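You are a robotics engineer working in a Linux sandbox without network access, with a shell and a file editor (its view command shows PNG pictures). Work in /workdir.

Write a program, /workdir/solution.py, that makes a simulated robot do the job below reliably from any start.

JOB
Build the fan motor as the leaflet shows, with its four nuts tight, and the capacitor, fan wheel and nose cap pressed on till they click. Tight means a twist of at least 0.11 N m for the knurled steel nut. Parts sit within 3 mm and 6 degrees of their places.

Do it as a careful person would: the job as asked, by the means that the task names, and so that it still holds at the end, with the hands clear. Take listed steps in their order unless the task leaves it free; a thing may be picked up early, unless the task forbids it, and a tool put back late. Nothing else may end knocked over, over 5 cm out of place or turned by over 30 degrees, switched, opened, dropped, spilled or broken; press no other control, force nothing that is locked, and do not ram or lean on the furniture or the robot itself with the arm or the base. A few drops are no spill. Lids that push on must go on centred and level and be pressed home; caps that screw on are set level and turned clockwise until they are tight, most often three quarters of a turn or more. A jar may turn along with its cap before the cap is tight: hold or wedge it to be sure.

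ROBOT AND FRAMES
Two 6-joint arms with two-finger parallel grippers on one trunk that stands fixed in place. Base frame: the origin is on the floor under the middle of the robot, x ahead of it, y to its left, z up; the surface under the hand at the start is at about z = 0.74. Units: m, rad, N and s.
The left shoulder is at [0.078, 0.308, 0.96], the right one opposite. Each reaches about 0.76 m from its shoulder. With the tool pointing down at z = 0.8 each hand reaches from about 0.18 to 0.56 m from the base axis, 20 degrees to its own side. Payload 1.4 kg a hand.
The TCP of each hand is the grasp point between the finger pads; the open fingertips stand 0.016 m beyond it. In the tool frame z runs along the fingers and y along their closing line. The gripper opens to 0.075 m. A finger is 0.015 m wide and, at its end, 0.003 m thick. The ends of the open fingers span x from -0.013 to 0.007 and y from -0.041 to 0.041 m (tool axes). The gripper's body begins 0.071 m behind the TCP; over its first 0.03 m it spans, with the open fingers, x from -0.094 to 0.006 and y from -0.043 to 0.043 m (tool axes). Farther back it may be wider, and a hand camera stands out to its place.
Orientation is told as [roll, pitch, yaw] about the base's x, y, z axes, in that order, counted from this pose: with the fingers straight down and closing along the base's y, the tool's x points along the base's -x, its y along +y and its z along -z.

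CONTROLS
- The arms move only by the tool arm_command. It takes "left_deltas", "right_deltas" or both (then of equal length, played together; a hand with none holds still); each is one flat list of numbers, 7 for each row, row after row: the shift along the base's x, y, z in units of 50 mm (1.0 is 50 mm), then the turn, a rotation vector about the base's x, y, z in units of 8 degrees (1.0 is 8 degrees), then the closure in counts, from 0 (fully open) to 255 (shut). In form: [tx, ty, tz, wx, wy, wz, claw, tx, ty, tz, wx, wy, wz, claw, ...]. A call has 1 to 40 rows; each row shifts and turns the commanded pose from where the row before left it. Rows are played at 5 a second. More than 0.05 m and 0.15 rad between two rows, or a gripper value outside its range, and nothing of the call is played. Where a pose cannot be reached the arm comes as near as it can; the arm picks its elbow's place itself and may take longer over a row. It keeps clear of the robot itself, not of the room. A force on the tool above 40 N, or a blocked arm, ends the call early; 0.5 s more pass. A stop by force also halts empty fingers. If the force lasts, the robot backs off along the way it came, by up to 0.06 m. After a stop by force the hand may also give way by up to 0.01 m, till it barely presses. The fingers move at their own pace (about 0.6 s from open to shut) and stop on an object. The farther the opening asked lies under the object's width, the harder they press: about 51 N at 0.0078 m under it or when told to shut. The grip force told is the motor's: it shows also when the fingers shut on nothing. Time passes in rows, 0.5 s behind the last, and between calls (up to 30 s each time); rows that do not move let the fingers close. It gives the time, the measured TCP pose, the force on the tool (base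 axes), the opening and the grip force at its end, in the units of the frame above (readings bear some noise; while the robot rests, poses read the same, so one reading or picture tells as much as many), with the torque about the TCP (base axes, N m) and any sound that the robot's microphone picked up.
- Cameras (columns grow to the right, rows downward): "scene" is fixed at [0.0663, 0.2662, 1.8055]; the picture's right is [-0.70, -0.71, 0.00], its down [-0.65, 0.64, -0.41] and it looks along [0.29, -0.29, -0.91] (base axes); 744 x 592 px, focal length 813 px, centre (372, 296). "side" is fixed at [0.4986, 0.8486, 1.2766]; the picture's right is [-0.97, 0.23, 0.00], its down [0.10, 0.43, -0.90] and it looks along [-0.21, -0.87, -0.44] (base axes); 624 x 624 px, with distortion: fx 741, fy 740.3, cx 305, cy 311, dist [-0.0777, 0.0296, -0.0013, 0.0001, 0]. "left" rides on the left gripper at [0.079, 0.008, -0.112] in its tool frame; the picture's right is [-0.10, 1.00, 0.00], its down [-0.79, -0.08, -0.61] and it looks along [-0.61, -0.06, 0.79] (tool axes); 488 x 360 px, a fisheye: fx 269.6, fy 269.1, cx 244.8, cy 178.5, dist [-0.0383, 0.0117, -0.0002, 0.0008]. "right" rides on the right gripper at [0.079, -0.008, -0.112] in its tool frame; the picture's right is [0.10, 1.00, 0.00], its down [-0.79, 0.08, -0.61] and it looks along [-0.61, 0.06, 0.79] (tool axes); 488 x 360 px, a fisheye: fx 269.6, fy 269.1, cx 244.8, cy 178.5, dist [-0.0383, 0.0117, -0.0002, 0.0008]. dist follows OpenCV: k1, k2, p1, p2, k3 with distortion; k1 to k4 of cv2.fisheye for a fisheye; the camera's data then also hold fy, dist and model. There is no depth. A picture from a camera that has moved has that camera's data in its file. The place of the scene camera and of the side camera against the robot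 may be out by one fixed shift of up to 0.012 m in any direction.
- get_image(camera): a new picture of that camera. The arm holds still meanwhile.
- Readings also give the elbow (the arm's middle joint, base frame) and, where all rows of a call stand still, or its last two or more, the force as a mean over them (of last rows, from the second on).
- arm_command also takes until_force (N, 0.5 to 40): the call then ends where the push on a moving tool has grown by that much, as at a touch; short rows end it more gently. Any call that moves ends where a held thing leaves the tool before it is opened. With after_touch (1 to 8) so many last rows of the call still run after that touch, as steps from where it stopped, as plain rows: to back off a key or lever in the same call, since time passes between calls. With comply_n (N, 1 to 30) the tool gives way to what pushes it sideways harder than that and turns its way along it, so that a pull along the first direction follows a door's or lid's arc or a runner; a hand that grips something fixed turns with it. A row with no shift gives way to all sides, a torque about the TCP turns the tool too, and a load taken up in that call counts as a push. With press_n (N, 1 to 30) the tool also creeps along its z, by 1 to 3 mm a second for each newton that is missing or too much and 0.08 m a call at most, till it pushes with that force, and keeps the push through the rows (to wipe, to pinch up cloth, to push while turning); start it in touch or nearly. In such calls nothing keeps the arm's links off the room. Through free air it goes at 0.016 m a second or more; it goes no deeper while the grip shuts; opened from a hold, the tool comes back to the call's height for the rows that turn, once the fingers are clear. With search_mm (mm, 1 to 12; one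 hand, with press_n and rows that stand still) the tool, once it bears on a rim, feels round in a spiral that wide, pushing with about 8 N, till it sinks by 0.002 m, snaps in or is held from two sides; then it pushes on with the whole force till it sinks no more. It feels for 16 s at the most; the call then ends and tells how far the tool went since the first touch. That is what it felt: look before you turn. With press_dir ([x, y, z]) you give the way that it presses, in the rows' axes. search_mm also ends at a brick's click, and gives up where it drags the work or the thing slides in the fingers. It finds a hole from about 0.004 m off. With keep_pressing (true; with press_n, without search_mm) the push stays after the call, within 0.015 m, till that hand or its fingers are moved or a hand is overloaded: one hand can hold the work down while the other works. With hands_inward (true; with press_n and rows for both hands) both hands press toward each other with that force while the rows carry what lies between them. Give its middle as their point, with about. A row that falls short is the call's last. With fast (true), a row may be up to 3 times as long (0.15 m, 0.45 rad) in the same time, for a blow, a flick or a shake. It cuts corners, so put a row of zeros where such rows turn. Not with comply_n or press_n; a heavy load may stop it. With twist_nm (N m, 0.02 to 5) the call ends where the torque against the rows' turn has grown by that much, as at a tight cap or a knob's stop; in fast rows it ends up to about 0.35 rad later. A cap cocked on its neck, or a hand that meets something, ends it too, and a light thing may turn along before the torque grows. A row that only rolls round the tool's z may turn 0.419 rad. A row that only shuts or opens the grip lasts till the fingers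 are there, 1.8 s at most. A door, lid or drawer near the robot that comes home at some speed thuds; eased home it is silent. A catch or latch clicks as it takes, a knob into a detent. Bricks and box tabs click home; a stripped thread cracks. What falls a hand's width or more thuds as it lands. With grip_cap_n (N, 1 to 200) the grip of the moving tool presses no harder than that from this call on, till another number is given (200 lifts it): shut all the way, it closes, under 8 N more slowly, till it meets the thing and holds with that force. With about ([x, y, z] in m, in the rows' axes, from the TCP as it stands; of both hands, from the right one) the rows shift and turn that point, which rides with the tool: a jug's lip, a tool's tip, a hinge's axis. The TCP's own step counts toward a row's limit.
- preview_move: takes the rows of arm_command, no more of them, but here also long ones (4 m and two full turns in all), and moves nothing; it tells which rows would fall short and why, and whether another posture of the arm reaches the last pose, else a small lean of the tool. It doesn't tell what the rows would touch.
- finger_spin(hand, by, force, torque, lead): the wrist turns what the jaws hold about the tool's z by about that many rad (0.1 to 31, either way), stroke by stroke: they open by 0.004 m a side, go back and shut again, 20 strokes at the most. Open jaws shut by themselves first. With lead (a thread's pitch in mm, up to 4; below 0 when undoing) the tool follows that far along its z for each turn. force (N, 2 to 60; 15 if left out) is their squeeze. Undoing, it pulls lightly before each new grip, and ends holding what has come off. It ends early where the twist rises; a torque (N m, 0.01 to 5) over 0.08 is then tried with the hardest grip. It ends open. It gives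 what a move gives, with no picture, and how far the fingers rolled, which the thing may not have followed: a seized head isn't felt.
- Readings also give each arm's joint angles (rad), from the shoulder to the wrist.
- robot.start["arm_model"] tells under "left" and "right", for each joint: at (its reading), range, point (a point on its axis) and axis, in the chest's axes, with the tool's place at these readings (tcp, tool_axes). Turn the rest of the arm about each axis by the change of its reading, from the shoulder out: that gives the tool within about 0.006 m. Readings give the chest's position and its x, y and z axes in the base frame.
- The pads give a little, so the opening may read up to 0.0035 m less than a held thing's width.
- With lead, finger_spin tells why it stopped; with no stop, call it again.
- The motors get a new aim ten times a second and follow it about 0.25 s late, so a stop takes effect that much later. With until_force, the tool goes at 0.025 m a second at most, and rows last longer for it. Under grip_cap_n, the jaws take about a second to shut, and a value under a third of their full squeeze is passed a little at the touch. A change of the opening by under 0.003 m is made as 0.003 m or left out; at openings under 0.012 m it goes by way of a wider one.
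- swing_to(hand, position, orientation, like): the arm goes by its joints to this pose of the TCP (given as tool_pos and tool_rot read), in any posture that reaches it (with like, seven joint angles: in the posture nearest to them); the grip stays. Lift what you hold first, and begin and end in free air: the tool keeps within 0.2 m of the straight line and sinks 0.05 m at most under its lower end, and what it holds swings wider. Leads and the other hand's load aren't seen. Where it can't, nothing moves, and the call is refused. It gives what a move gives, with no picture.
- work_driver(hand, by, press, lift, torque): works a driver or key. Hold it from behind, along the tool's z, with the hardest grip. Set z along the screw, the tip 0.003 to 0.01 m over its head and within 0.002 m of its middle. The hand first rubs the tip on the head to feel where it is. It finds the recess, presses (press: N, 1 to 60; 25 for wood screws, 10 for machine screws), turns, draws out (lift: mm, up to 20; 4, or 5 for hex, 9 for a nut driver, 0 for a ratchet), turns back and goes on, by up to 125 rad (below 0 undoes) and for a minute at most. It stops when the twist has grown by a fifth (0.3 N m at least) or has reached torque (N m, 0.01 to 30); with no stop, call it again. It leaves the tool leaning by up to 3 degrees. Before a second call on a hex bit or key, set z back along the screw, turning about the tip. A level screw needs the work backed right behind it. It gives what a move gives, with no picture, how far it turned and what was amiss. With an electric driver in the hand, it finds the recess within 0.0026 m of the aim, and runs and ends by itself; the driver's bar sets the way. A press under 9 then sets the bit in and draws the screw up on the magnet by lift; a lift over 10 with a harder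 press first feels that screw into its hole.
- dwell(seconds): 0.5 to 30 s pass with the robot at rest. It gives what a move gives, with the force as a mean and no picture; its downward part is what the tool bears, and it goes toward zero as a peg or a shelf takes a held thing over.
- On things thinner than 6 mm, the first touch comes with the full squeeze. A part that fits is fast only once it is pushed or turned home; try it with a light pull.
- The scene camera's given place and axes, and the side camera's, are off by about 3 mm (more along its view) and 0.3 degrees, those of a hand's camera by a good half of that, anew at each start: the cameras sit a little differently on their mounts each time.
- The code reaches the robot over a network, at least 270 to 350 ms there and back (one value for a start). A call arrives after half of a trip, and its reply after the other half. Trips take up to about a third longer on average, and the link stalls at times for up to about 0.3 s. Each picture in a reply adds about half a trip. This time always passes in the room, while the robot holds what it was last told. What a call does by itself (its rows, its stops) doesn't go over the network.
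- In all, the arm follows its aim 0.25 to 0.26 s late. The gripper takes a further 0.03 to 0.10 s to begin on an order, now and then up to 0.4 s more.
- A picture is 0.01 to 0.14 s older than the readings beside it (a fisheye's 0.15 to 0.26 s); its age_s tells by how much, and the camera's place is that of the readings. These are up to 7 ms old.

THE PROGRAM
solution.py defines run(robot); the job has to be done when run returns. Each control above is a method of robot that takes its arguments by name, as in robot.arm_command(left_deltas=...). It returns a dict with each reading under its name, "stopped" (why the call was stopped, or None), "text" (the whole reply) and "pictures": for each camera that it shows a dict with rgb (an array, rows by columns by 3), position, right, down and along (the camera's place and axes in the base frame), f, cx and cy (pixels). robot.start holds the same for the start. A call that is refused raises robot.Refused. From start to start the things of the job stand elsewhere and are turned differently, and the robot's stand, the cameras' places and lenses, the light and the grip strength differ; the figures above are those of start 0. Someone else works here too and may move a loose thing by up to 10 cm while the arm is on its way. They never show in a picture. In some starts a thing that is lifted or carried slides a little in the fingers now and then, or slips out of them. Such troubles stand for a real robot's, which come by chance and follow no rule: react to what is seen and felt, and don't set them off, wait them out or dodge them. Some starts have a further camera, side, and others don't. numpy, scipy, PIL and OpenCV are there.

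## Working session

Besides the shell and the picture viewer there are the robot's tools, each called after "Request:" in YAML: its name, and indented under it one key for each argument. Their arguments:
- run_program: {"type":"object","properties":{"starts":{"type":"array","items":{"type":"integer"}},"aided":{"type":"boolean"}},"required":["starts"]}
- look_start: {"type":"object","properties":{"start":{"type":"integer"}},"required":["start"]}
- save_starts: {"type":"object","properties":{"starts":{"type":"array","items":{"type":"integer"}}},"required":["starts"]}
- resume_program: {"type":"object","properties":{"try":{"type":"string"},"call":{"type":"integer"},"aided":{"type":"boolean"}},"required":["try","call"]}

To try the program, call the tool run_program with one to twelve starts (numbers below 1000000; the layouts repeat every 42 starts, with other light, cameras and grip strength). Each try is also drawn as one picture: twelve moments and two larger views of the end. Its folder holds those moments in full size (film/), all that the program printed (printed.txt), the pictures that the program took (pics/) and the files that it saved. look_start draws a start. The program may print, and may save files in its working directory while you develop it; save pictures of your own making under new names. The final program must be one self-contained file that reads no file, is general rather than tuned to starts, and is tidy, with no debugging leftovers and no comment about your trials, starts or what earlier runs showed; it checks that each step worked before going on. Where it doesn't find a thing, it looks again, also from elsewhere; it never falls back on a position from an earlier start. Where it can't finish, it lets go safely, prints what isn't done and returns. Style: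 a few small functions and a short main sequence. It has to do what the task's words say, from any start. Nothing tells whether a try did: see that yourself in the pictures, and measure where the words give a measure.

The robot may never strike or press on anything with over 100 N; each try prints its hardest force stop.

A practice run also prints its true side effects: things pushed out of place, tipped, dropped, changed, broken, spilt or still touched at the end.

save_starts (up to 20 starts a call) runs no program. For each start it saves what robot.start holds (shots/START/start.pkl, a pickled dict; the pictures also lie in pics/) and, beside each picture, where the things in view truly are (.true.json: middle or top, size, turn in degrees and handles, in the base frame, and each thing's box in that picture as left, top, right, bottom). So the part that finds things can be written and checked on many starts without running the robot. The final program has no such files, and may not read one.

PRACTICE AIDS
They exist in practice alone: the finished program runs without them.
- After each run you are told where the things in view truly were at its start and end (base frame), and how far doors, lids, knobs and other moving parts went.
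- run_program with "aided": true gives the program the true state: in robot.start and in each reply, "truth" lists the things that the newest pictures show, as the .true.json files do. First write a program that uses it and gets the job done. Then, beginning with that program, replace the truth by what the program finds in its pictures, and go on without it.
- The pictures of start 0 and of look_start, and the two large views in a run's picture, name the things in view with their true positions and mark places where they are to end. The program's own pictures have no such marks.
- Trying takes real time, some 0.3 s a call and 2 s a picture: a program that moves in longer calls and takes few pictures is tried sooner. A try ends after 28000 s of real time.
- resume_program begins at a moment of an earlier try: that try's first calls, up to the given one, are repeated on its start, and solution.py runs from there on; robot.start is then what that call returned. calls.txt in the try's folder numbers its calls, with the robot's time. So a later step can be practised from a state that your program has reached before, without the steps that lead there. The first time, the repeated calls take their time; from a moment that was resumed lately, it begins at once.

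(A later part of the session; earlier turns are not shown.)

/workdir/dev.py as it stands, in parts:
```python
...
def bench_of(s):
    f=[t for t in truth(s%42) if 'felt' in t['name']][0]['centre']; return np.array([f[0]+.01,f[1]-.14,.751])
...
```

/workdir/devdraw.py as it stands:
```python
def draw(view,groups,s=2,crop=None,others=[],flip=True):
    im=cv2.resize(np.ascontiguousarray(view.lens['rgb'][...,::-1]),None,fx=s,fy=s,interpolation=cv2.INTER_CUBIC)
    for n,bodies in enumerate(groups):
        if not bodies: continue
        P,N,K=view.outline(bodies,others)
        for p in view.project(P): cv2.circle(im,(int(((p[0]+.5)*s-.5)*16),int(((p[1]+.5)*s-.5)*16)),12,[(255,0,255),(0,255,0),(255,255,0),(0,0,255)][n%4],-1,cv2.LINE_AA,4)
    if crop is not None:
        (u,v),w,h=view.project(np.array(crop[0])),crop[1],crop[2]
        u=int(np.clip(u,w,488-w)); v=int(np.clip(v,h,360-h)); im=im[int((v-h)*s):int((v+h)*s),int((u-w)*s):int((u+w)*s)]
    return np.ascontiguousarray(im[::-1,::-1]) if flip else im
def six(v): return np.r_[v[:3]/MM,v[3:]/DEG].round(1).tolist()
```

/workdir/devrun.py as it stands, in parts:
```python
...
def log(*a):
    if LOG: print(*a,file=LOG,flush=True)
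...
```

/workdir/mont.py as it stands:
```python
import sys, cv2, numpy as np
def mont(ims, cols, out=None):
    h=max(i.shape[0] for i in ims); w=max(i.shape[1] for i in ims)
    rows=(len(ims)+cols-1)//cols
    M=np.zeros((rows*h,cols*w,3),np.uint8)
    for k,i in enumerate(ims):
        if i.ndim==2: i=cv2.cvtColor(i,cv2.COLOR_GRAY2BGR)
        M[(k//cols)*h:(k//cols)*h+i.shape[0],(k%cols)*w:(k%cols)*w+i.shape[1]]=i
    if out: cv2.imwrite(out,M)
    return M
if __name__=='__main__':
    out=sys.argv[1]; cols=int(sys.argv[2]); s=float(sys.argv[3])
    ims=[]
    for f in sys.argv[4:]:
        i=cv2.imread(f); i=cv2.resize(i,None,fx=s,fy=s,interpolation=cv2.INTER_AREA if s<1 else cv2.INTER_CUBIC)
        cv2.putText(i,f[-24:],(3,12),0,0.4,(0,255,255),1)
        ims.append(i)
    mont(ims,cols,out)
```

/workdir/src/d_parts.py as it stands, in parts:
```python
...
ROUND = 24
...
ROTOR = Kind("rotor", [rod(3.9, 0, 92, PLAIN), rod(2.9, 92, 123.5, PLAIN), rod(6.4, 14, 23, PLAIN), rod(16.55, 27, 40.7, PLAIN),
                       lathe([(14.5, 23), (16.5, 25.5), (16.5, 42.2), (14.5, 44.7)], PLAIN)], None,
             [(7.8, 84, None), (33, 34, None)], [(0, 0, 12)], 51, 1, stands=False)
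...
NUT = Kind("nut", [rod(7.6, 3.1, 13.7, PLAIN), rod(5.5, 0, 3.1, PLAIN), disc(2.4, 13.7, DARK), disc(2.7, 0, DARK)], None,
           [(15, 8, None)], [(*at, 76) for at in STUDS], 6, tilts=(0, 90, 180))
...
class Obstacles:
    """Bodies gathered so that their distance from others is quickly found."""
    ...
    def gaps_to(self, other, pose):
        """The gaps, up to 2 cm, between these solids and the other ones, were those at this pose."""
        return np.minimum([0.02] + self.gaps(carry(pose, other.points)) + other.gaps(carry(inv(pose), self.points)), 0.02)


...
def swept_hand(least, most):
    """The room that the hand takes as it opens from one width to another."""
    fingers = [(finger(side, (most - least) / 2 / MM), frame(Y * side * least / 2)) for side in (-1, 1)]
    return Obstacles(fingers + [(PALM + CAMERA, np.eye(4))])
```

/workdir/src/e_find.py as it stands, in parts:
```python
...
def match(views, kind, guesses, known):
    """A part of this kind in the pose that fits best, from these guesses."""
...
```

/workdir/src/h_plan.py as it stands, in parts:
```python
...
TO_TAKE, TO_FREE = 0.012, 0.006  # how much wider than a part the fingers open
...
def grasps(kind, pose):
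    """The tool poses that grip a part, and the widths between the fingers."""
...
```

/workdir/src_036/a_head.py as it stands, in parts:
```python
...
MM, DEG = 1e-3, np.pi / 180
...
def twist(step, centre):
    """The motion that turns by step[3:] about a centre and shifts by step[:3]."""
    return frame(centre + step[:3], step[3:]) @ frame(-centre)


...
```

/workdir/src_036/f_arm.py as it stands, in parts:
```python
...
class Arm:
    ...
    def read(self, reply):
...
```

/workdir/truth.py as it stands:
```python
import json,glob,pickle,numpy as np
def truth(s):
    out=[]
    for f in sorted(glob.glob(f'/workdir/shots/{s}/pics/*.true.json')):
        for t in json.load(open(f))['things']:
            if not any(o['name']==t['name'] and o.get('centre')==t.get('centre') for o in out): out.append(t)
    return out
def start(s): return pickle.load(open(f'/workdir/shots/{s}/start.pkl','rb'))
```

View /workdir/v/a.jpg

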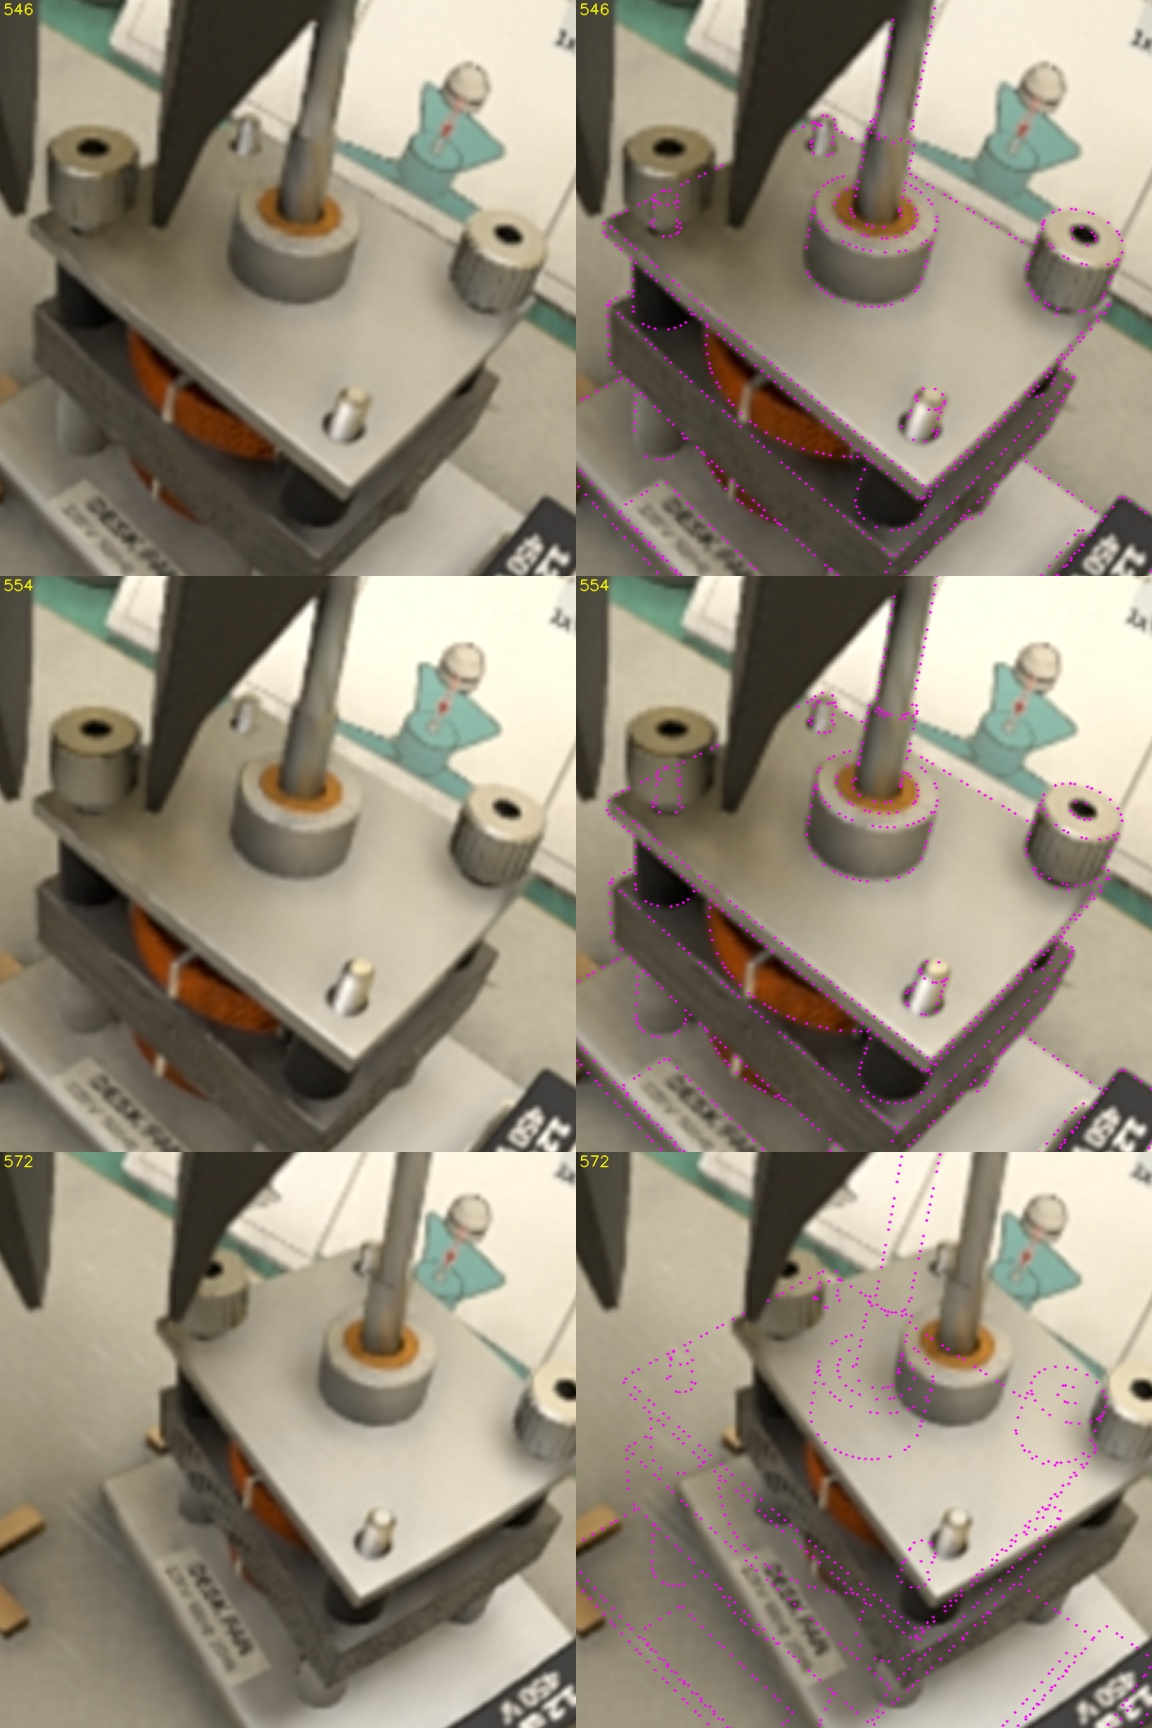

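```bash
cd /workdir && cat > t87.py <<'EOF'
exec(open('dev.py').read())
rot=Obstacles([(ROTOR.solids,ROTOR.seats[0])]); w=NUT.grips[0][0]
shut,opened=swept_hand(w-MM,w-MM),swept_hand(w-MM,w+TO_FREE+MM)
G=[grasps(NUT,s)[0].reshape(ROUND,-1,4,4) for s in NUT.seats]
def tool(st,h,l):
    T=G[st].reshape(-1,4,4); y=T[:,:3,1]; H=np.arctan2(-y[:,0],y[:,1]); L=np.arctan2(T[:,0,2]*np.cos(H)+T[:,1,2]*np.sin(H),-T[:,2,2])
    return T[np.argmin(np.abs((H/DEG-h+180)%360-180)+np.abs(L/DEG-l))]
rows=[]
for f in sorted(glob.glob('runs/03[567]_start*/log.txt')):
    t=open(f).read()
    for m in re.finditer(r'===== (1[1-4])nut(.*?)(?======|\Z)',t,re.S):
        st=int(m[1])-11
        for b in m[2].split('  arc ')[1:]:
            a=re.match(r'(\d+) (\w+) head (-?\d+) lean (-?\d+) q (\[.*?\]) \w+ head (-?\d+) lean -?\d+ q (\[.*?\])',b)
            E=np.array([[float(x) for x in e.split(',')] for e in re.findall(r'stroke \d+ lift \S+ Mz \S+ \d+ \[(.*?)\]',b)]).reshape(-1,3)
            if len(E)<3: continue
            Mz=[float(x) for x in re.findall(r'Mz (\S+)',b)]
            h0,h1,l=int(a[3]),int(a[6]),int(a[4]); hs=np.arange(h0,h1-2,-15)
            g=[(rot.gaps_to(shut,tool(st,h,l)).min()*1000,rot.gaps_to(opened,tool(st,h,l)).min()*1000,h) for h in hs]
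            mq=[float(x) for x in re.findall(r'motor q (\S+)',b)]
            rows.append((st,a[2],l,h0,h1,min(g)[0],min(g)[2],min(x[1] for x in g),np.abs(E[:,:2]).max(),E[:,2].min(),E[:,2].max(),max(Mz),min(mq),min(eval(a[5])[2],eval(a[7])[2]),f[5:-8]))
for r in sorted(rows): print('st%d %-5s lean %2d %4d..%4d shut %4.1f@%4d open %4.1f | xy %4.1f z %4.1f..%4.1f Mz %.2f mq %.2f q3 %.1f %s'%r)
EOF
python3 t87.py
```

```text
st0 right lean  0   45.. -89 shut  5.3@  15 open  2.8 | xy  2.1 z -2.4.. 1.3 Mz 0.42 mq 0.50 q3 -0.8 037_start65
st0 right lean  0   45.. -74 shut  5.3@  15 open  2.8 | xy  2.2 z -2.5.. 0.2 Mz 0.43 mq 0.48 q3 -0.3 037_start75
st0 right lean 10   60.. -74 shut  2.1@   0 open  1.7 | xy  2.9 z -2.1.. 1.5 Mz 0.38 mq 0.47 q3 -0.1 037_start79
st0 right lean 25  105..  15 shut  5.0@  75 open  2.0 | xy  2.7 z -1.2.. 1.1 Mz 0.42 mq 0.52 q3 -0.4 037_start81
st0 right lean 25  105..  15 shut  5.0@  75 open  2.0 | xy  2.9 z -1.4.. 2.2 Mz 0.41 mq 0.55 q3 -0.6 037_start66
st0 right lean 25  105..  15 shut  5.0@  75 open  2.0 | xy  3.0 z -1.4.. 0.7 Mz 0.31 mq 0.55 q3 -0.5 037_start64
st0 right lean 25  120..  15 shut  5.0@  75 open  2.0 | xy  2.6 z -1.2.. 1.8 Mz 0.30 mq 0.53 q3 -0.5 037_start62
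st0 right lean 30   90..  15 shut  5.9@  15 open  2.1 | xy  3.4 z -2.7.. 3.5 Mz 0.34 mq 0.49 q3 -0.9 037_start63
st0 right lean 40   90..  15 shut  6.5@  15 open  3.6 | xy  2.6 z -1.2.. 4.5 Mz 0.39 mq 0.47 q3 -0.8 037_start69
st0 right lean 45   89..  14 shut  7.2@  14 open  5.2 | xy  3.4 z -1.3.. 1.9 Mz 0.38 mq 0.45 q3 -0.8 037_start71
st0 right lean 45   90..  15 shut  7.2@  15 open  5.2 | xy  3.6 z -3.9.. 0.9 Mz 0.34 mq 0.27 q3 -0.9 037_start59
st1 left  lean 25   15..-134 shut  5.0@-105 open  2.8 | xy  2.6 z -1.1.. 1.4 Mz 0.45 mq 0.53 q3 -0.2 037_start75
st1 left  lean 25   29..-120 shut  5.0@-106 open  2.8 | xy  1.4 z -1.6.. 0.4 Mz 0.38 mq 0.61 q3 -0.4 037_start62
st1 left  lean 25   29..-120 shut  5.0@-106 open  2.8 | xy  2.4 z -1.2.. 1.9 Mz 0.50 mq 0.57 q3 -0.5 037_start81
st1 left  lean 25   30..-104 shut  5.0@-105 open  2.8 | xy  3.6 z -1.5.. 4.3 Mz 0.38 mq 0.51 q3 -0.9 037_start71
st1 left  lean 30   14.. -90 shut  7.1@  -1 open  5.4 | xy  2.6 z -2.6.. 4.3 Mz 0.39 mq 0.53 q3 -0.9 037_start59
st1 left  lean 30   29..-120 shut  7.1@  -1 open  5.4 | xy  2.8 z -1.5.. 3.7 Mz 0.37 mq 0.49 q3 -0.9 037_start79
st1 left  lean 30   30..-104 shut  7.1@   0 open  5.4 | xy  2.3 z -1.7.. 1.9 Mz 0.39 mq 0.58 q3 -0.8 037_start69
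st1 left  lean 35   14..-105 shut 10.1@  -1 open  7.1 | xy  3.0 z -2.2.. 2.6 Mz 0.44 mq 0.57 q3 -0.8 037_start66
st1 left  lean 35   14.. -90 shut 10.1@  -1 open  7.1 | xy  4.4 z -1.6.. 4.5 Mz 0.48 mq 0.55 q3 -0.9 037_start63
st1 right lean 20   44.. -75 shut  2.0@ -16 open  2.0 | xy  2.7 z -2.0.. 1.0 Mz 0.47 mq 0.52 q3 -0.5 037_start64
st1 right lean 20   44.. -75 shut  2.0@ -16 open  2.0 | xy 18.2 z -1.3.. 8.7 Mz 0.70 mq 0.48 q3 -0.3 037_start65
st2 left  lean 35  -14.. -89 shut  5.8@ -14 open  2.8 | xy  7.2 z -0.7.. 7.0 Mz 0.27 mq 0.53 q3 -1.0 037_start69
st2 left  lean 35  -14.. -89 shut  5.8@ -14 open  2.8 | xy  7.9 z -0.5.. 8.0 Mz 0.28 mq 0.47 q3 -0.9 037_start71
st2 left  lean 45  -14.. -89 shut  7.2@ -14 open  5.2 | xy  4.8 z -1.2.. 2.9 Mz 0.33 mq 0.50 q3 -0.9 037_start59
st2 left  lean 55  -15.. -90 shut  9.4@ -15 open  6.9 | xy  2.0 z -1.9.. 2.3 Mz 0.35 mq 0.52 q3 -0.8 037_start63
st2 right lean  0  104.. -45 shut  5.3@ -16 open  2.8 | xy  3.0 z -2.9.. 1.3 Mz 0.48 mq 0.47 q3 -0.4 037_start75
st2 right lean 10  104.. -45 shut  2.2@  -1 open  1.7 | xy  1.4 z -1.7.. 1.8 Mz 0.38 mq 0.44 q3 -0.8 037_start64
st2 right lean 10  104.. -45 shut  2.2@  -1 open  1.7 | xy  1.6 z -1.4.. 0.9 Mz 0.49 mq 0.51 q3 -0.9 037_start66
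st2 right lean 10  104.. -45 shut  2.2@  -1 open  1.7 | xy  2.0 z -1.7.. 1.4 Mz 0.44 mq 0.49 q3 -0.3 037_start79
st2 right lean 10  104.. -45 shut  2.2@  -1 open  1.7 | xy  3.2 z -2.4..-0.1 Mz 0.07 mq 0.48 q3 -0.8 037_start81
st2 right lean 10  104.. -45 shut  2.2@  -1 open  1.7 | xy 14.6 z -2.6.. 1.2 Mz 0.15 mq 0.17 q3 -0.8 037_start81
st2 right lean 10  104..  14 shut  4.2@ 104 open  4.2 | xy  2.5 z -1.0.. 3.1 Mz 0.48 mq 0.49 q3 -0.9 037_start62
st2 right lean 10  105.. -44 shut  2.2@   0 open  1.7 | xy 13.6 z -0.5.. 0.4 Mz 0.23 mq 0.35 q3 -0.8 037_start81
st3 right lean 25   89.. -30 shut  5.0@  14 open  2.8 | xy  3.0 z -0.8.. 2.8 Mz 0.45 mq 0.49 q3 -0.8 037_start71
st3 right lean 25  104.. -45 shut  5.0@ 104 open  2.8 | xy  1.7 z -1.2.. 0.7 Mz 0.56 mq 0.53 q3 -0.2 037_start66
st3 right lean 25  104.. -45 shut  5.0@ 104 open  2.8 | xy  2.7 z -1.0.. 0.9 Mz 0.40 mq 0.52 q3 -0.2 037_start64
st3 right lean 25  104.. -45 shut  5.0@ 104 open  2.8 | xy  2.9 z -1.4.. 0.7 Mz 0.37 mq 0.51 q3 0.1 037_start79
st3 right lean 25  104.. -45 shut  5.0@ 104 open  2.8 | xy  3.1 z -0.8.. 1.2 Mz 0.36 mq 0.52 q3 -0.7 037_start63
st3 right lean 25  119.. -30 shut  5.0@ 104 open  2.8 | xy  1.6 z -0.8.. 1.0 Mz 0.18 mq 0.48 q3 0.2 037_start75
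st3 right lean 25  119.. -30 shut  5.0@ 104 open  2.8 | xy  2.7 z -1.0.. 1.0 Mz 0.36 mq 0.51 q3 -0.2 037_start62
st3 right lean 30  104.. -45 shut  7.1@  -1 open  4.5 | xy  2.7 z -0.8.. 4.0 Mz 0.43 mq 0.49 q3 -0.9 037_start69
```

```bash
cd /workdir && cat > t88.py <<'EOF'
exec(open('dev.py').read())
rot=Obstacles([(ROTOR.solids,ROTOR.seats[0])]); w=NUT.grips[0][0]
rot.points=np.vstack([rot.points]+[[(.0029*np.cos(a),.0029*np.sin(a),z) for a in np.arange(0,6.3,.3) for z in (.1355,.134,.132)]])
shut,opened=swept_hand(w-MM,w-MM),swept_hand(w-MM,w+TO_FREE+MM)
T=grasps(NUT,NUT.seats[1])[0].reshape(ROUND,-1,4,4)
c=NUT.seats[1][:3,3]
y=T[:,0,:3,1]; H=np.arctan2(-y[:,0],y[:,1])/DEG; k=np.argmin(abs(H))
rel=np.arange(0,181,7.5)
print('rel    ',' '.join('%4d'%r for r in rel))
for l in range(7,19):
    for name,h in (('shut',shut),('open',opened)):
        print('%2d %s'%(l*5-35,name),' '.join('%4.1f'%(1000*rot.gaps_to(h,twist(np.r_[0,0,0,0,0,(-55+r-H[k])*DEG],c)@T[k,l]).min()) for r in rel))
print([ (s,round(bench_of(s)[0],3),round(bench_of(s)[1],3)) for s in range(42)])
EOF
python3 t88.py
```

```text
rel        0    7   15   22   30   37   45   52   60   67   75   82   90   97  105  112  120  127  135  142  150  157  165  172  180
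 0 shut  4.1 -0.7 -5.3 -6.1 -5.2 -3.0 -1.5  0.1  2.5  4.4  5.9  6.7  7.0  6.7  5.9  4.7  7.4 11.4 14.1 17.4 19.8 20.0 20.0 20.0 20.0
 0 open  4.1 -0.7 -5.3 -6.6 -7.2 -5.5 -3.6 -2.3 -1.0  0.8  2.2  3.0  3.3  3.0  2.2  3.2  7.4 11.4 14.1 17.1 19.8 20.0 20.0 20.0 20.0
 5 shut  4.1 -0.7 -4.8 -6.1 -6.1 -4.0 -1.7  1.1  3.3  5.2  6.5  7.2  7.4  6.9  5.9  4.3  3.7  7.0  9.9 12.9 15.7 17.8 19.1 20.0 20.0
 5 open  4.1 -0.7 -4.8 -6.1 -6.3 -6.0 -4.0 -2.0 -0.2  1.4  2.8  3.5  3.7  3.2  2.2  1.0  3.1  7.0  9.9 13.0 15.7 17.7 19.1 20.0 20.0
10 shut  4.1 -0.7 -3.2 -4.3 -5.4 -3.4 -0.4  2.3  3.9  5.3  6.8  7.8  7.8  7.2  6.0  4.3  2.1  2.6  6.2  9.0 10.6 12.8 14.0 14.9 16.3
10 open  4.1 -0.7 -3.2 -4.3 -5.7 -6.0 -4.0 -1.4  0.8  2.5  2.9  3.8  4.1  3.5  2.3  0.6 -0.4  2.6  6.2  9.0 10.6 12.6 14.0 14.9 16.3
15 shut  4.3  2.6  2.0  0.9 -0.6 -1.5  1.0  3.6  5.7  6.0  6.8  7.8  8.0  7.6  6.3  4.4  2.0 -0.2  1.8  4.8  7.4  7.9  9.5  9.8 11.6
15 open  4.3  2.6  2.0  0.9 -0.6 -2.5 -2.6 -0.1  2.0  3.5  4.2  3.9  4.1  3.7  2.6  0.7 -1.7 -1.7  1.8  4.8  7.4  7.7  9.5  9.8 11.6
20 shut  7.5  7.0  6.8  6.1  4.4  2.5  2.5  5.0  6.9  8.1  7.4  7.8  8.1  7.7  6.6  4.6  2.1 -0.9 -2.3  0.3  2.8  4.8  5.3  5.9  7.4
20 open  7.5  7.0  6.8  6.1  4.5  2.5  0.4  1.3  3.2  4.6  5.4  5.0  4.1  3.7  2.8  0.9 -1.6 -3.3 -2.7  0.3  2.8  4.8  5.3  5.9  7.4
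25 shut 11.5  9.7  9.7  9.7  8.5  5.6  5.0  5.0  7.7  9.2  9.2  8.4  8.1  7.8  6.7  4.9  2.2 -0.8 -4.3 -4.3 -1.8  0.1  1.5  2.4  4.4
25 open 11.5  9.7  9.7  9.7  8.8  6.1  4.2  2.6  4.1  5.8  6.4  6.6  5.4  4.1  2.8  1.2 -1.4 -4.1 -4.5 -4.3 -1.8  0.1  1.5  2.4  4.4
30 shut 15.6 14.6 13.7 13.6 11.2 10.2  8.0  7.0  7.7  9.7 10.5  9.7  8.6  7.7  6.8  5.2  2.5 -0.7 -4.3 -5.4 -5.4 -4.0 -3.0 -0.5  4.1
30 open 15.6 14.6 13.7 13.6 12.8 10.5  7.0  6.0  5.0  6.2  7.6  7.5  6.9  5.3  3.1  1.5 -1.2 -3.8 -5.5 -5.4 -5.4 -4.0 -3.0 -0.5  4.1
35 shut 20.0 20.0 20.0 19.4 16.0 13.1 12.3 10.5  9.6  9.8 11.2 11.4  9.8  8.3  7.1  5.3  2.9 -0.4 -4.1 -5.5 -5.4 -5.2 -4.9 -0.7  4.1
35 open 20.0 20.0 20.0 20.0 17.3 13.5 11.7  8.8  8.0  7.0  7.7  8.6  7.8  6.5  4.5  2.1 -0.6 -3.2 -5.4 -5.5 -5.4 -5.2 -4.9 -0.7  4.1
40 shut 20.0 20.0 20.0 20.0 19.0 16.5 14.3 13.4 12.8 11.7 11.5 12.2 11.6  9.3  7.4  5.6  3.1 -0.0 -3.8 -5.5 -5.5 -5.5 -4.9 -0.7  4.1
40 open 20.0 20.0 20.0 20.0 19.0 16.5 13.4 12.1 10.6  9.3  8.5  8.6  8.8  7.3  5.3  2.8 -0.3 -2.6 -5.1 -5.9 -5.5 -5.5 -4.9 -0.7  4.1
45 shut 20.0 20.0 20.0 20.0 19.3 16.8 15.0 15.9 15.3 13.9 13.2 12.4 12.4 11.5  8.4  6.0  3.6  0.5 -3.2 -5.3 -5.4 -5.7 -5.2 -0.7  4.1
45 open 20.0 20.0 20.0 20.0 19.3 16.7 13.8 12.8 13.3 11.9  9.9  9.4  9.0  8.3  6.1  3.5  0.3 -2.2 -4.2 -6.3 -7.3 -5.7 -5.2 -0.7  4.1
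50 shut 20.0 20.0 20.0 20.0 19.0 16.5 15.6 16.6 17.3 16.4 14.9 14.0 12.7 12.1 10.4  6.9  4.2  1.1 -2.3 -5.3 -6.5 -5.7 -5.2 -0.7  3.6
50 open 20.0 20.0 20.0 20.0 19.0 16.4 13.6 13.2 14.1 14.2 12.6 10.7  9.6  8.6  7.0  4.3  1.0 -2.3 -3.9 -6.3 -7.2 -5.7 -5.2 -0.7  3.6
55 shut 20.0 20.0 20.0 20.0 18.2 15.9 15.9 17.1 18.2 18.4 17.6 16.0 13.4 12.5 11.1  8.7  5.3  1.9 -1.7 -3.8 -6.5 -5.7 -5.2 -0.7  3.1
55 open 20.0 20.0 20.0 20.0 18.2 15.8 13.5 13.5 15.0 15.2 14.6 13.3 11.1  9.1  7.8  5.2  1.9 -1.8 -4.0 -6.2 -6.7 -5.7 -5.2 -0.7  3.1
[(0, np.float64(0.439), np.float64(-0.01)), (1, np.float64(0.389), np.float64(-0.11)), (2, np.float64(0.489), np.float64(-0.06)), (3, np.float64(0.539), np.float64(-0.01)), (4, np.float64(0.489), np.float64(-0.06)), (5, np.float64(0.489), np.float64(-0.16)), (6, np.float64(0.439), np.float64(-0.01)), (7, np.float64(0.389), np.float64(-0.11)), (8, np.float64(0.489), np.float64(-0.11)), (9, np.float64(0.539), np.float64(-0.06)), (10, np.float64(0.539), np.float64(-0.06)), (11, np.float64(0.489), np.float64(-0.16)), (12, np.float64(0.539), np.float64(-0.06)), (13, np.float64(0.539), np.float64(-0.06)), (14, np.float64(0.539), np.float64(-0.01)), (15, np.float64(0.489), np.float64(-0.11)), (16, np.float64(0.389), np.float64(-0.06)), (17, np.float64(0.539), np.float64(-0.06)), (18, np.float64(0.389), np.float64(-0.06)), (19, np.float64(0.539), np.float64(-0.01)), (20, np.float64(0.439), np.float64(-0.01)), (21, np.float64(0.539), np.float64(-0.06)), (22, np.float64(0.489), np.float64(-0.11)), (23, np.float64(0.489), np.float64(-0.16)), (24, np.float64(0.489), np.float64(-0.11)), (25, np.float64(0.539), np.float64(-0.06)), (26, np.float64(0.539), np.float64(-0.06)), (27, np.float64(0.539), np.float64(-0.01)), (28, np.float64(0.539), np.float64(-0.11)), (29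, np.float64(0.539), np.float64(-0.01)), (30, np.float64(0.389), np.float64(-0.06)), (31, np.float64(0.539), np.float64(-0.11)), (32, np.float64(0.439), np.float64(-0.11)), (33, np.float64(0.389), np.float64(-0.06)), (34, np.float64(0.439), np.float64(-0.16)), (35, np.float64(0.489), np.float64(-0.06)), (36, np.float64(0.539), np.float64(-0.11)), (37, np.float64(0.439), np.float64(-0.11)), (38, np.float64(0.439), np.float64(-0.16)), (39, np.float64(0.439), np.float64(-0.06)), (40, np.float64(0.439), np.float64(-0.11)), (41, np.float64(0.389), np.float64(-0.01))]
```

```bash
cd /workdir && awk '/===== 13nut/,/===== 14nut/' runs/037_start69/log.txt | grep -v "look q\|cross" | cut -c1-160 | sed -n '18,75p'; awk '/===== 15/,0' runs/037_start69/log.txt | grep -v "look q" | cut -c1-200 | head -75
```

```text
   settle [0.1, -0.2, 1.1] lead [-0.   0.2 -0.2 -0.1  0.3 -0.3]
  hover [-1.2  0. ] [-0.1, 0.1, 6.9, -0.3, -0.1, -0.0]
  nut down   [-0.4, 0.8, 4.1, -0.2, 0.1, -0.0] [-1.   0.4  6.8]
  nut rubbed [0.2, 1.0, 4.2, 0.1, 0.1, 0.5] [ 2.5 -2.9  6.5]
  nut turned [1.0, 1.6, 3.8, 0.2, 0.0, -44.8] [-4.   1.4  3.5]
  tug 4.3 [2.2, 3.6, 1.6, -0.0, 0.6, -0.3] [-3.7 -1.4 -2. ]
   motor q 0.55 n 740 [0.3, -0.1, -0.0, -0.0, -0.0, 0.1] [-0.2, -0.6, 0.0, -0.0, -0.0, 0.2]
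  seated q 0.65 n 55 lift 4.6 [0.0, 0.0, 2.1, -0.6, 0.0, 0.0] []
  arc 6 left head -14 lean 35 q [-0.5, 0.8, -0.3, 0.4, 0.1, -0.2] left head -89 lean 35 q [-0.4, 1.1, -1.0, 1.1, -0.6, 1.1]
   settle [0.0, 0.5, -1.1] lead [-0.   0.2 -0.1 -0.2  0.2 -0.2]
   motor q 0.53 n 938 [0.0, 0.0, -0.0, 0.0, 0.0, -0.2] [0.1, -0.8, 0.0, -0.0, -0.0, 0.2]
  seated q 0.68 n 59 lift 4.6 [0.0, 0.0, 2.1, 0.2, 0.9, 0.0] []
   settle [1.2, 0.9, -0.1] lead [ 0.1  0.2 -0.  -0.3  0.1 -0.1]
  stroke 0 lift 4.48 Mz 0.13 0 [1.9, 0.1, -0.4] [-11.6   2.7  -1.7] gap 12.9 
  stroke 1 lift 4.33 Mz 0.06 0 [2.9, -0.5, 0.8] [-10.9   3.2   0.1] gap 13.7 
  stroke 2 lift 4.17 Mz 0.07 0 [3.1, -1.2, 1.5] [-12.    2.8   0. ] gap 13.7 
   motor q 0.53 n 1007 [0.1, -0.0, -0.0, 0.0, 0.0, -0.1] [0.1, -0.8, 0.0, -0.0, -0.0, 0.1]
  seated q 0.70 n 62 lift 4.2 [0.0, 0.0, 1.7, 0.3, 0.9, 0.0] []
   settle [-0.0, -0.2, -0.3] lead [ 0.   0.2 -0.  -0.3  0.1 -0.1]
  stroke 3 lift 4.02 Mz 0.12 0 [2.5, 0.4, -0.5] [-11.3   2.6  -0.4] gap 13.2 
  stroke 4 lift 3.86 Mz 0.05 0 [3.3, -1.6, 1.3] [-11.2   2.7   0.3] gap 14.0 
  stroke 5 lift 3.71 Mz 0.02 0 [3.2, -2.5, 1.4] [-11.2   3.8   0.3] gap 13.2 
   motor q 0.54 n 1018 [0.1, -0.0, -0.0, 0.0, 0.0, -0.1] [0.2, -0.8, -0.0, -0.0, -0.0, -0.1]
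  seated q 0.68 n 58 lift 3.7 [-0.0, 0.1, 1.2, 0.6, 0.8, 0.0] []
   settle [-0.3, 0.4, 0.2] lead [ 0.   0.2 -0.  -0.2  0.2 -0.1]
  stroke 6 lift 3.55 Mz 0.1 0 [2.6, -0.2, -0.1] [-10.2   3.1  -0.3] gap 13.7 
  stroke 7 lift 3.39 Mz 0.09 0 [2.7, -1.8, 1.6] [-9.8  1.7 -1.3] gap 14.0 
  stroke 8 lift 3.23 Mz 0.09 0 [3.0, -1.5, 1.2] [ 9.9 -2.7  4.7] gap 13.2 
   motor q 0.55 n 1011 [0.1, -0.1, -0.0, 0.0, 0.0, 0.0] [0.3, -0.8, -0.0, -0.0, -0.0, -0.1]
  seated q 0.66 n 59 lift 3.3 [-0.0, 0.1, 0.8, 0.6, 0.8, 0.0] []
   settle [0.2, 1.4, -0.2] lead [ 0.1  0.1  0.2 -0.4  0.2 -0.1]
  stroke 9 lift 3.19 Mz 0.08 0 [2.7, -0.6, -0.0] [-10.6   3.1   0.2] gap 14.0 
  stroke 10 lift 3.03 Mz 0.09 0 [3.9, -2.4, 2.3] [-8.6  0.6  2.1] gap 13.7 
  stroke 11 lift 2.88 Mz 0.08 0 [3.5, -1.0, 0.7] [-13.1   3.5  -1.2] gap 13.2 
   motor q 0.55 n 1028 [0.1, -0.1, -0.0, 0.0, -0.0, 0.0] [0.4, -0.9, -0.0, -0.0, -0.0, -0.1]
  seated q 0.71 n 58 lift 2.7 [-0.0, 0.1, 0.2, 0.5, 0.8, 0.0] []
   settle [-0.1, -0.2, 0.3] lead [ 0.1  0.1  0.2 -0.4  0.1 -0.2]
  stroke 12 lift 2.58 Mz 0.03 0 [2.2, -0.7, -0.5] [-11.2   3.7  -1.5] gap 14.0 
  stroke 13 lift 2.42 Mz 0.07 0 [3.2, -1.6, 1.3] [-8.7  2.6  1.4] gap 13.4 
  stroke 14 lift 2.27 Mz 0.03 0 [4.7, -2.5, 2.5] [-10.8   2.6   0.6] gap 13.2 
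   motor q 0.55 n 1026 [0.1, -0.0, -0.0, 0.0, 0.0, -0.1] [0.5, -0.9, -0.0, -0.0, -0.0, -0.1]
  seated q 0.65 n 59 lift 2.3 [0.0, 0.1, -0.2, 0.3, 0.8, 0.0] []
   settle [-0.3, 0.1, 0.7] lead [ 0.1  0.1  0.2 -0.2  0.1 -0.2]
  stroke 15 lift 2.14 Mz 0.04 0 [2.9, 0.6, 0.5] [-5.4  0.7 -1.8] gap 14.0 
  stroke 16 lift 1.98 Mz 0.11 0 [3.4, -2.3, 1.3] [-8.6  3.2 -2.4] gap 13.4 
  stroke 17 lift 1.83 Mz 0.08 0 [3.2, -1.9, 1.3] [-6.3  1.4  0.5] gap 13.2 
   motor q 0.55 n 1026 [-0.0, 0.0, -0.0, -0.0, -0.0, 0.0] [0.6, -1.0, -0.0, -0.0, -0.0, -0.2]
  seated q 0.63 n 60 lift 1.8 [-0.0, 0.1, -0.7, 0.3, 0.7, 0.0] []
   settle [0.9, -0.0, 0.6] lead [ 0.2  0.1  0.1 -0.2  0.  -0.2]
  stroke 18 lift 1.66 Mz 0.1 0 [5.2, -1.2, 3.8] [-11.3   5.    1.8] gap 14.0 
  stroke 19 lift 1.50 Mz 0.02 0 [3.2, -2.7, 1.5] [-10.7   3.2  -2.4] gap 13.2 
  stroke 20 lift 1.34 Mz 0.09 0 [5.6, -2.7, 4.9] [-9.7  3.7  1.5] gap 13.7 
   motor q 0.55 n 1017 [0.1, -0.1, 0.0, 0.0, 0.0, -0.0] [0.6, -0.9, -0.0, -0.0, -0.0, -0.2]
  seated q 0.62 n 59 lift 1.4 [-0.0, 0.1, -1.1, 0.5, 0.7, 0.0] []
   settle [-0.5, 0.0, -1.3] lead [ 0.1  0.   0.3 -0.4  0.2 -0.2]
  stroke 21 lift 1.23 Mz 0.1 0 [5.3, -2.1, 5.0] [-7.7  2.5  5.3] gap 14.0 
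  stroke 22 lift 1.07 Mz 0.14 0 [7.0, -4.2, 6.7] [-9.4  3.1  4.9] gap 12.9 
  stroke 23 lift 0.92 Mz 0.05 0 [1.6, -1.3, 0.7] [-5.1  3.1 -1.2] gap 13.7 
===== 15wheel
MOVE seat 2.3 fan wheel at [-1.0, -371.0, 12.0] tilt 0 yaw -11 right head 3 lean 30 q [-0.2, 0.7, 0.2, 0.2, 0.1, -0.1] -> right head 15 lean 30 q [0.6, 0.9, -0.5, 0.7, -0.2, 0.4] 
   cross ends [ 5.6 13.7] margin 1.9 top 0.150
  refit fan wheel q 0.67 n 293 [0.3, 0.0, -0.2, -0.5, -0.5, -0.2]
  other   own 0.65
   settle [0.7, -0.7, -0.2] lead [-0.1  0.2  0.1 -0.4  0.3 -0.2]
  refit fan wheel q 0.63 n 294 [0.5, -0.1, -0.1, -0.1, -0.1, -0.3]
   settle [0.2, -1.0, 0.6] lead [-0.2  0.2 -0.1 -0.2  0.2 -0.1]
  gap 30.2 force 52.3
  refit fan wheel q 0.58 n 270 [-0.1, 0.3, -0.1, -0.4, 0.0, -0.5]
  hold off plan [-0.2, 0.2, -0.4, 0.8, 0.2, 0.6]
  watch firm 0.63 n 271 [0.0, 0.1, -0.0, -0.2, -0.2, -0.1] slid 0.64 [0.1, 0.1, -0.1, -0.2, -0.3, -0.1]
   cross ends [20. 12.] margin 2.0 top 0.209
   motor q 0.56 n 535 [-0.1, -0.0, -0.0, -0.0, 0.0, -0.4] [0.7, -0.8, -0.0, 0.0, 0.0, 0.0]
  watch firm 0.58 n 271 [0.1, -0.0, 0.0, -0.0, 0.2, 0.3] slid 0.58 [0.2, -0.0, -0.0, 0.0, 0.3, 0.4]
   settle [0.3, -0.1, -0.2] lead [-0.  -0.3  0.2 -0.6 -0.3  0.1]
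   motor q 0.58 n 563 [0.1, 0.1, 0.0, -0.0, 0.0, -0.3] [0.6, -0.8, -0.0, 0.0, 0.0, -0.4]
  watch firm 0.59 n 271 [0.1, 0.0, -0.1, 0.1, 0.1, 0.1] slid 0.59 [0.2, 0.0, -0.2, 0.1, 0.1, 0.1]
   settle [0.2, 0.2, -1.4] lead [-0.1 -0.3  0.5 -0.9 -0.2  0.2]
  hover [0. 0.] [-0.2, -0.3, 36.9, -0.1, 0.0, 0.1]
  sink to 27.5 [0.4, 0.2, 26.4, -0.2, -0.1, -0.1] [6.5 4.3 1.2]
  sink to 20.4 [0.2, 0.2, 19.1, -0.0, -0.1, -0.2] [4.9 3.1 0.5]
  sink to 13.1 [0.7, -0.0, 13.9, 0.2, -0.1, -0.2] [2.2 3.2 1.5]
  sink to 7.9 [0.9, -0.3, 7.8, 0.2, -0.3, -0.2] [-0.7  0.1  0.1]
  sink to 1.8 [0.5, -1.1, 1.6, 0.2, -0.1, -0.3] [7.3 5.5 3.1]
  sink to 1.0 [1.7, 0.4, 2.2, 0.2, -0.1, -0.2] [-7.3 -5.8 -1.7]
  press 2 [0.6, -0.1, 1.2, 0.1, -0.1, -0.1] [5.3 4.9 6.3] False
  press 4 [0.2, 0.4, 0.9, 0.1, -0.1, -0.1] [5.8 3.8 7. ] False
  press 6 [1.3, 0.5, 0.4, 0.2, -0.5, -0.2] [4.4 3.4 8.9] False
  press 8 [1.2, 0.8, -0.2, 0.1, -0.4, -0.2] [-1.5 -1.9  8.6] False
  press 10 [1.8, 0.8, -0.5, 0.2, -0.7, -0.2] [ 2.2  1.9 10.7] False
  press 12 [1.9, 0.4, -1.1, 0.2, -0.7, -0.2] [ 1.   0.5 14. ] False
  press 14 [1.9, 0.6, -1.5, 0.3, -0.9, -0.1] [-0.4  1.1 15.3] False
  press 16 [2.0, 0.5, -2.2, 0.3, -1.1, -0.1] [-1.7  1.1 16.4] False
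  press 18 [2.7, 0.5, -2.7, 0.2, -1.1, -0.2] [-3.2 -1.1 19.8] False
  press 20 [2.9, 0.3, -3.1, 0.2, -1.1, -0.2] [-4.  -1.8 20.4] False
  press 22 [2.9, 0.6, -3.7, 0.2, -1.4, -0.2] [-5.6 -2.5 23.2] False
  press 24 [3.2, 0.4, -4.2, 0.2, -1.4, -0.2] [-8.7 -4.7 22.8] False
  press 26 [3.3, 0.2, -4.8, 0.2, -1.6, -0.3] [-12.3  -6.4  24.8] False
  press 28 [3.8, 0.4, -5.4, 0.3, -2.0, -0.2] [-8.2 -4.1 26.7] False
  press 30 [3.4, -0.3, -7.8, 0.1, -1.7, -0.2] [-12.6  -4.8  24.8] False
   motor q 0.51 n 630 [0.1, 0.1, 0.0, 0.0, 0.0, 0.0] [0.6, -0.7, -0.0, -0.0, 0.0, -0.7]
  watch firm 0.33 n 269 [0.1, -0.1, 0.3, -0.4, 1.7, -0.0] slid 0.50 [-0.3, -0.2, -0.1, -1.0, 3.6, -0.3]
   settle [-0.7, -0.9, 0.7] lead [-0.  -0.1  0.5 -0.3 -0.3 -0.4]
   motor q 0.52 n 641 [0.1, 0.1, -0.0, 0.0, 0.0, -0.1] [0.7, -0.5, -0.0, -0.0, 0.0, -0.6]
  watch firm 0.51 n 260 [-0.0, -0.1, -0.0, -0.0, 0.1, -0.1] slid 0.51 [-0.1, -0.1, -0.0, -0.0, 0.2, -0.0]
   settle [-0.3, -0.6, 0.1] lead [-0.1 -0.1  0.4 -0.1 -0.3 -0.3]
  hover [-1.  0.] [0.4, 0.6, 8.9, -0.1, -0.3, 0.2]
  sink to 1.0 [1.1, 0.0, 2.3, -0.0, -0.4, 0.1] [0.7 0.  1.3]
  press 2 [0.8, 0.2, 0.4, 0.1, -0.5, 0.2] [4.5 3.2 7. ] False
  press 4 [1.1, 0.2, -0.0, 0.1, -0.6, 0.2] [3.1 2.1 8.2] False
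  press 6 [2.6, 0.3, -0.7, 0.2, -0.8, 0.0] [-6.6 -3.8  6.4] False
  press 8 [2.5, 0.8, -0.7, 0.2, -0.8, 0.1] [-1.6 -0.6  8.6] False
  press 10 [3.1, 0.6, -1.4, 0.3, -1.2, 0.0] [ 1.9  1.3 12.4] False
  press 12 [3.4, 0.5, -1.9, 0.2, -1.3, 0.1] [-5.2 -3.2 11.5] False
  press 14 [3.4, 0.8, -2.4, 0.1, -1.3, 0.1] [-2.3 -0.9 14.8] False
  press 16 [3.8, 0.4, -2.7, 0.1, -1.6, 0.0] [-1.2 -1.9 16.3] False
  press 18 [4.2, 0.1, -3.0, 0.1, -1.6, 0.0] [-4.1 -1.8 18.8] False
  press 20 [4.5, 0.0, -3.9, 0.1, -1.6, 0.0] [-9.7 -4.7 19.3] False
  press 22 [4.6, 0.3, -4.4, 0.1, -1.9, 0.0] [-6.4 -3.3 22.2] False
  press 24 [5.0, 0.2, -4.9, 0.1, -2.0, -0.0] [-12.7  -6.3  23.8] False
  press 26 [5.1, 0.2, -5.6, 0.1, -2.1, -0.1] [-9.6 -4.3 26.2] False
  press 28 [5.6, 0.5, -6.2, -0.1, -2.1, -0.1] [-9.2 -3.8 26.5] False
  HEARD snap call 990
   motor q 0.17 n 662 [0.1, -0.1, -0.0, 0.0, 0.0, -0.0] [0.8, -0.4, -0.0, -0.0, 0.0, -0.7]
  watch firm 0.26 n 270 [-0.1, 0.1, 0.1, -0.1, -0.8, -0.0] slid 0.59 [0.4, 0.3, 0.1, 2.1, -5.6, 0.2]
   settle [7.9, 3.3, 10.4] lead [-0.  -1.8  0.6 -2.5 -0.9 -0.2]
   motor q 0.19 n 632 [0.4, 0.5, 0.0, -0.0, 0.0, 0.1] [0.8, -0.4, -0.0, -0.0, 0.0, -0.7]
  watch firm 0.61 n 272 [-0.0, 0.1, -0.0, 0.2, -0.1, 0.1] slid 0.61 [0.1, 0.1, -0.1, 0.2, -0.1, 0.1]
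   settle [7.4, 4.5, 2.8] lead [-0.1 -1.5 -0.4 -2.5 -0.9 -0.2]
  hover [1. 0.] [-8.2, -5.0, 32.6, -1.0, 1.6, -0.0]
  sink to 26.6 [-4.7, -3.9, 29.7, -0.7, 1.1, -0.1] [ 5.8  3.4 -9.3]
  rubbed      [-4.9, -3.5, 26.5, -0.8, 1.3, -0.0] [14.4  9.5 -9.2]
  sink to 20.5 [-6.2, -4.2, 18.9, -0.8, 1.1, -0.1] [14.2 10.5 -9.2]
  sink to 12.9 [-5.0, -4.5, 14.9, -0.5, 1.0, -0.1] [ -8.2  -5.6 -15. ]
```

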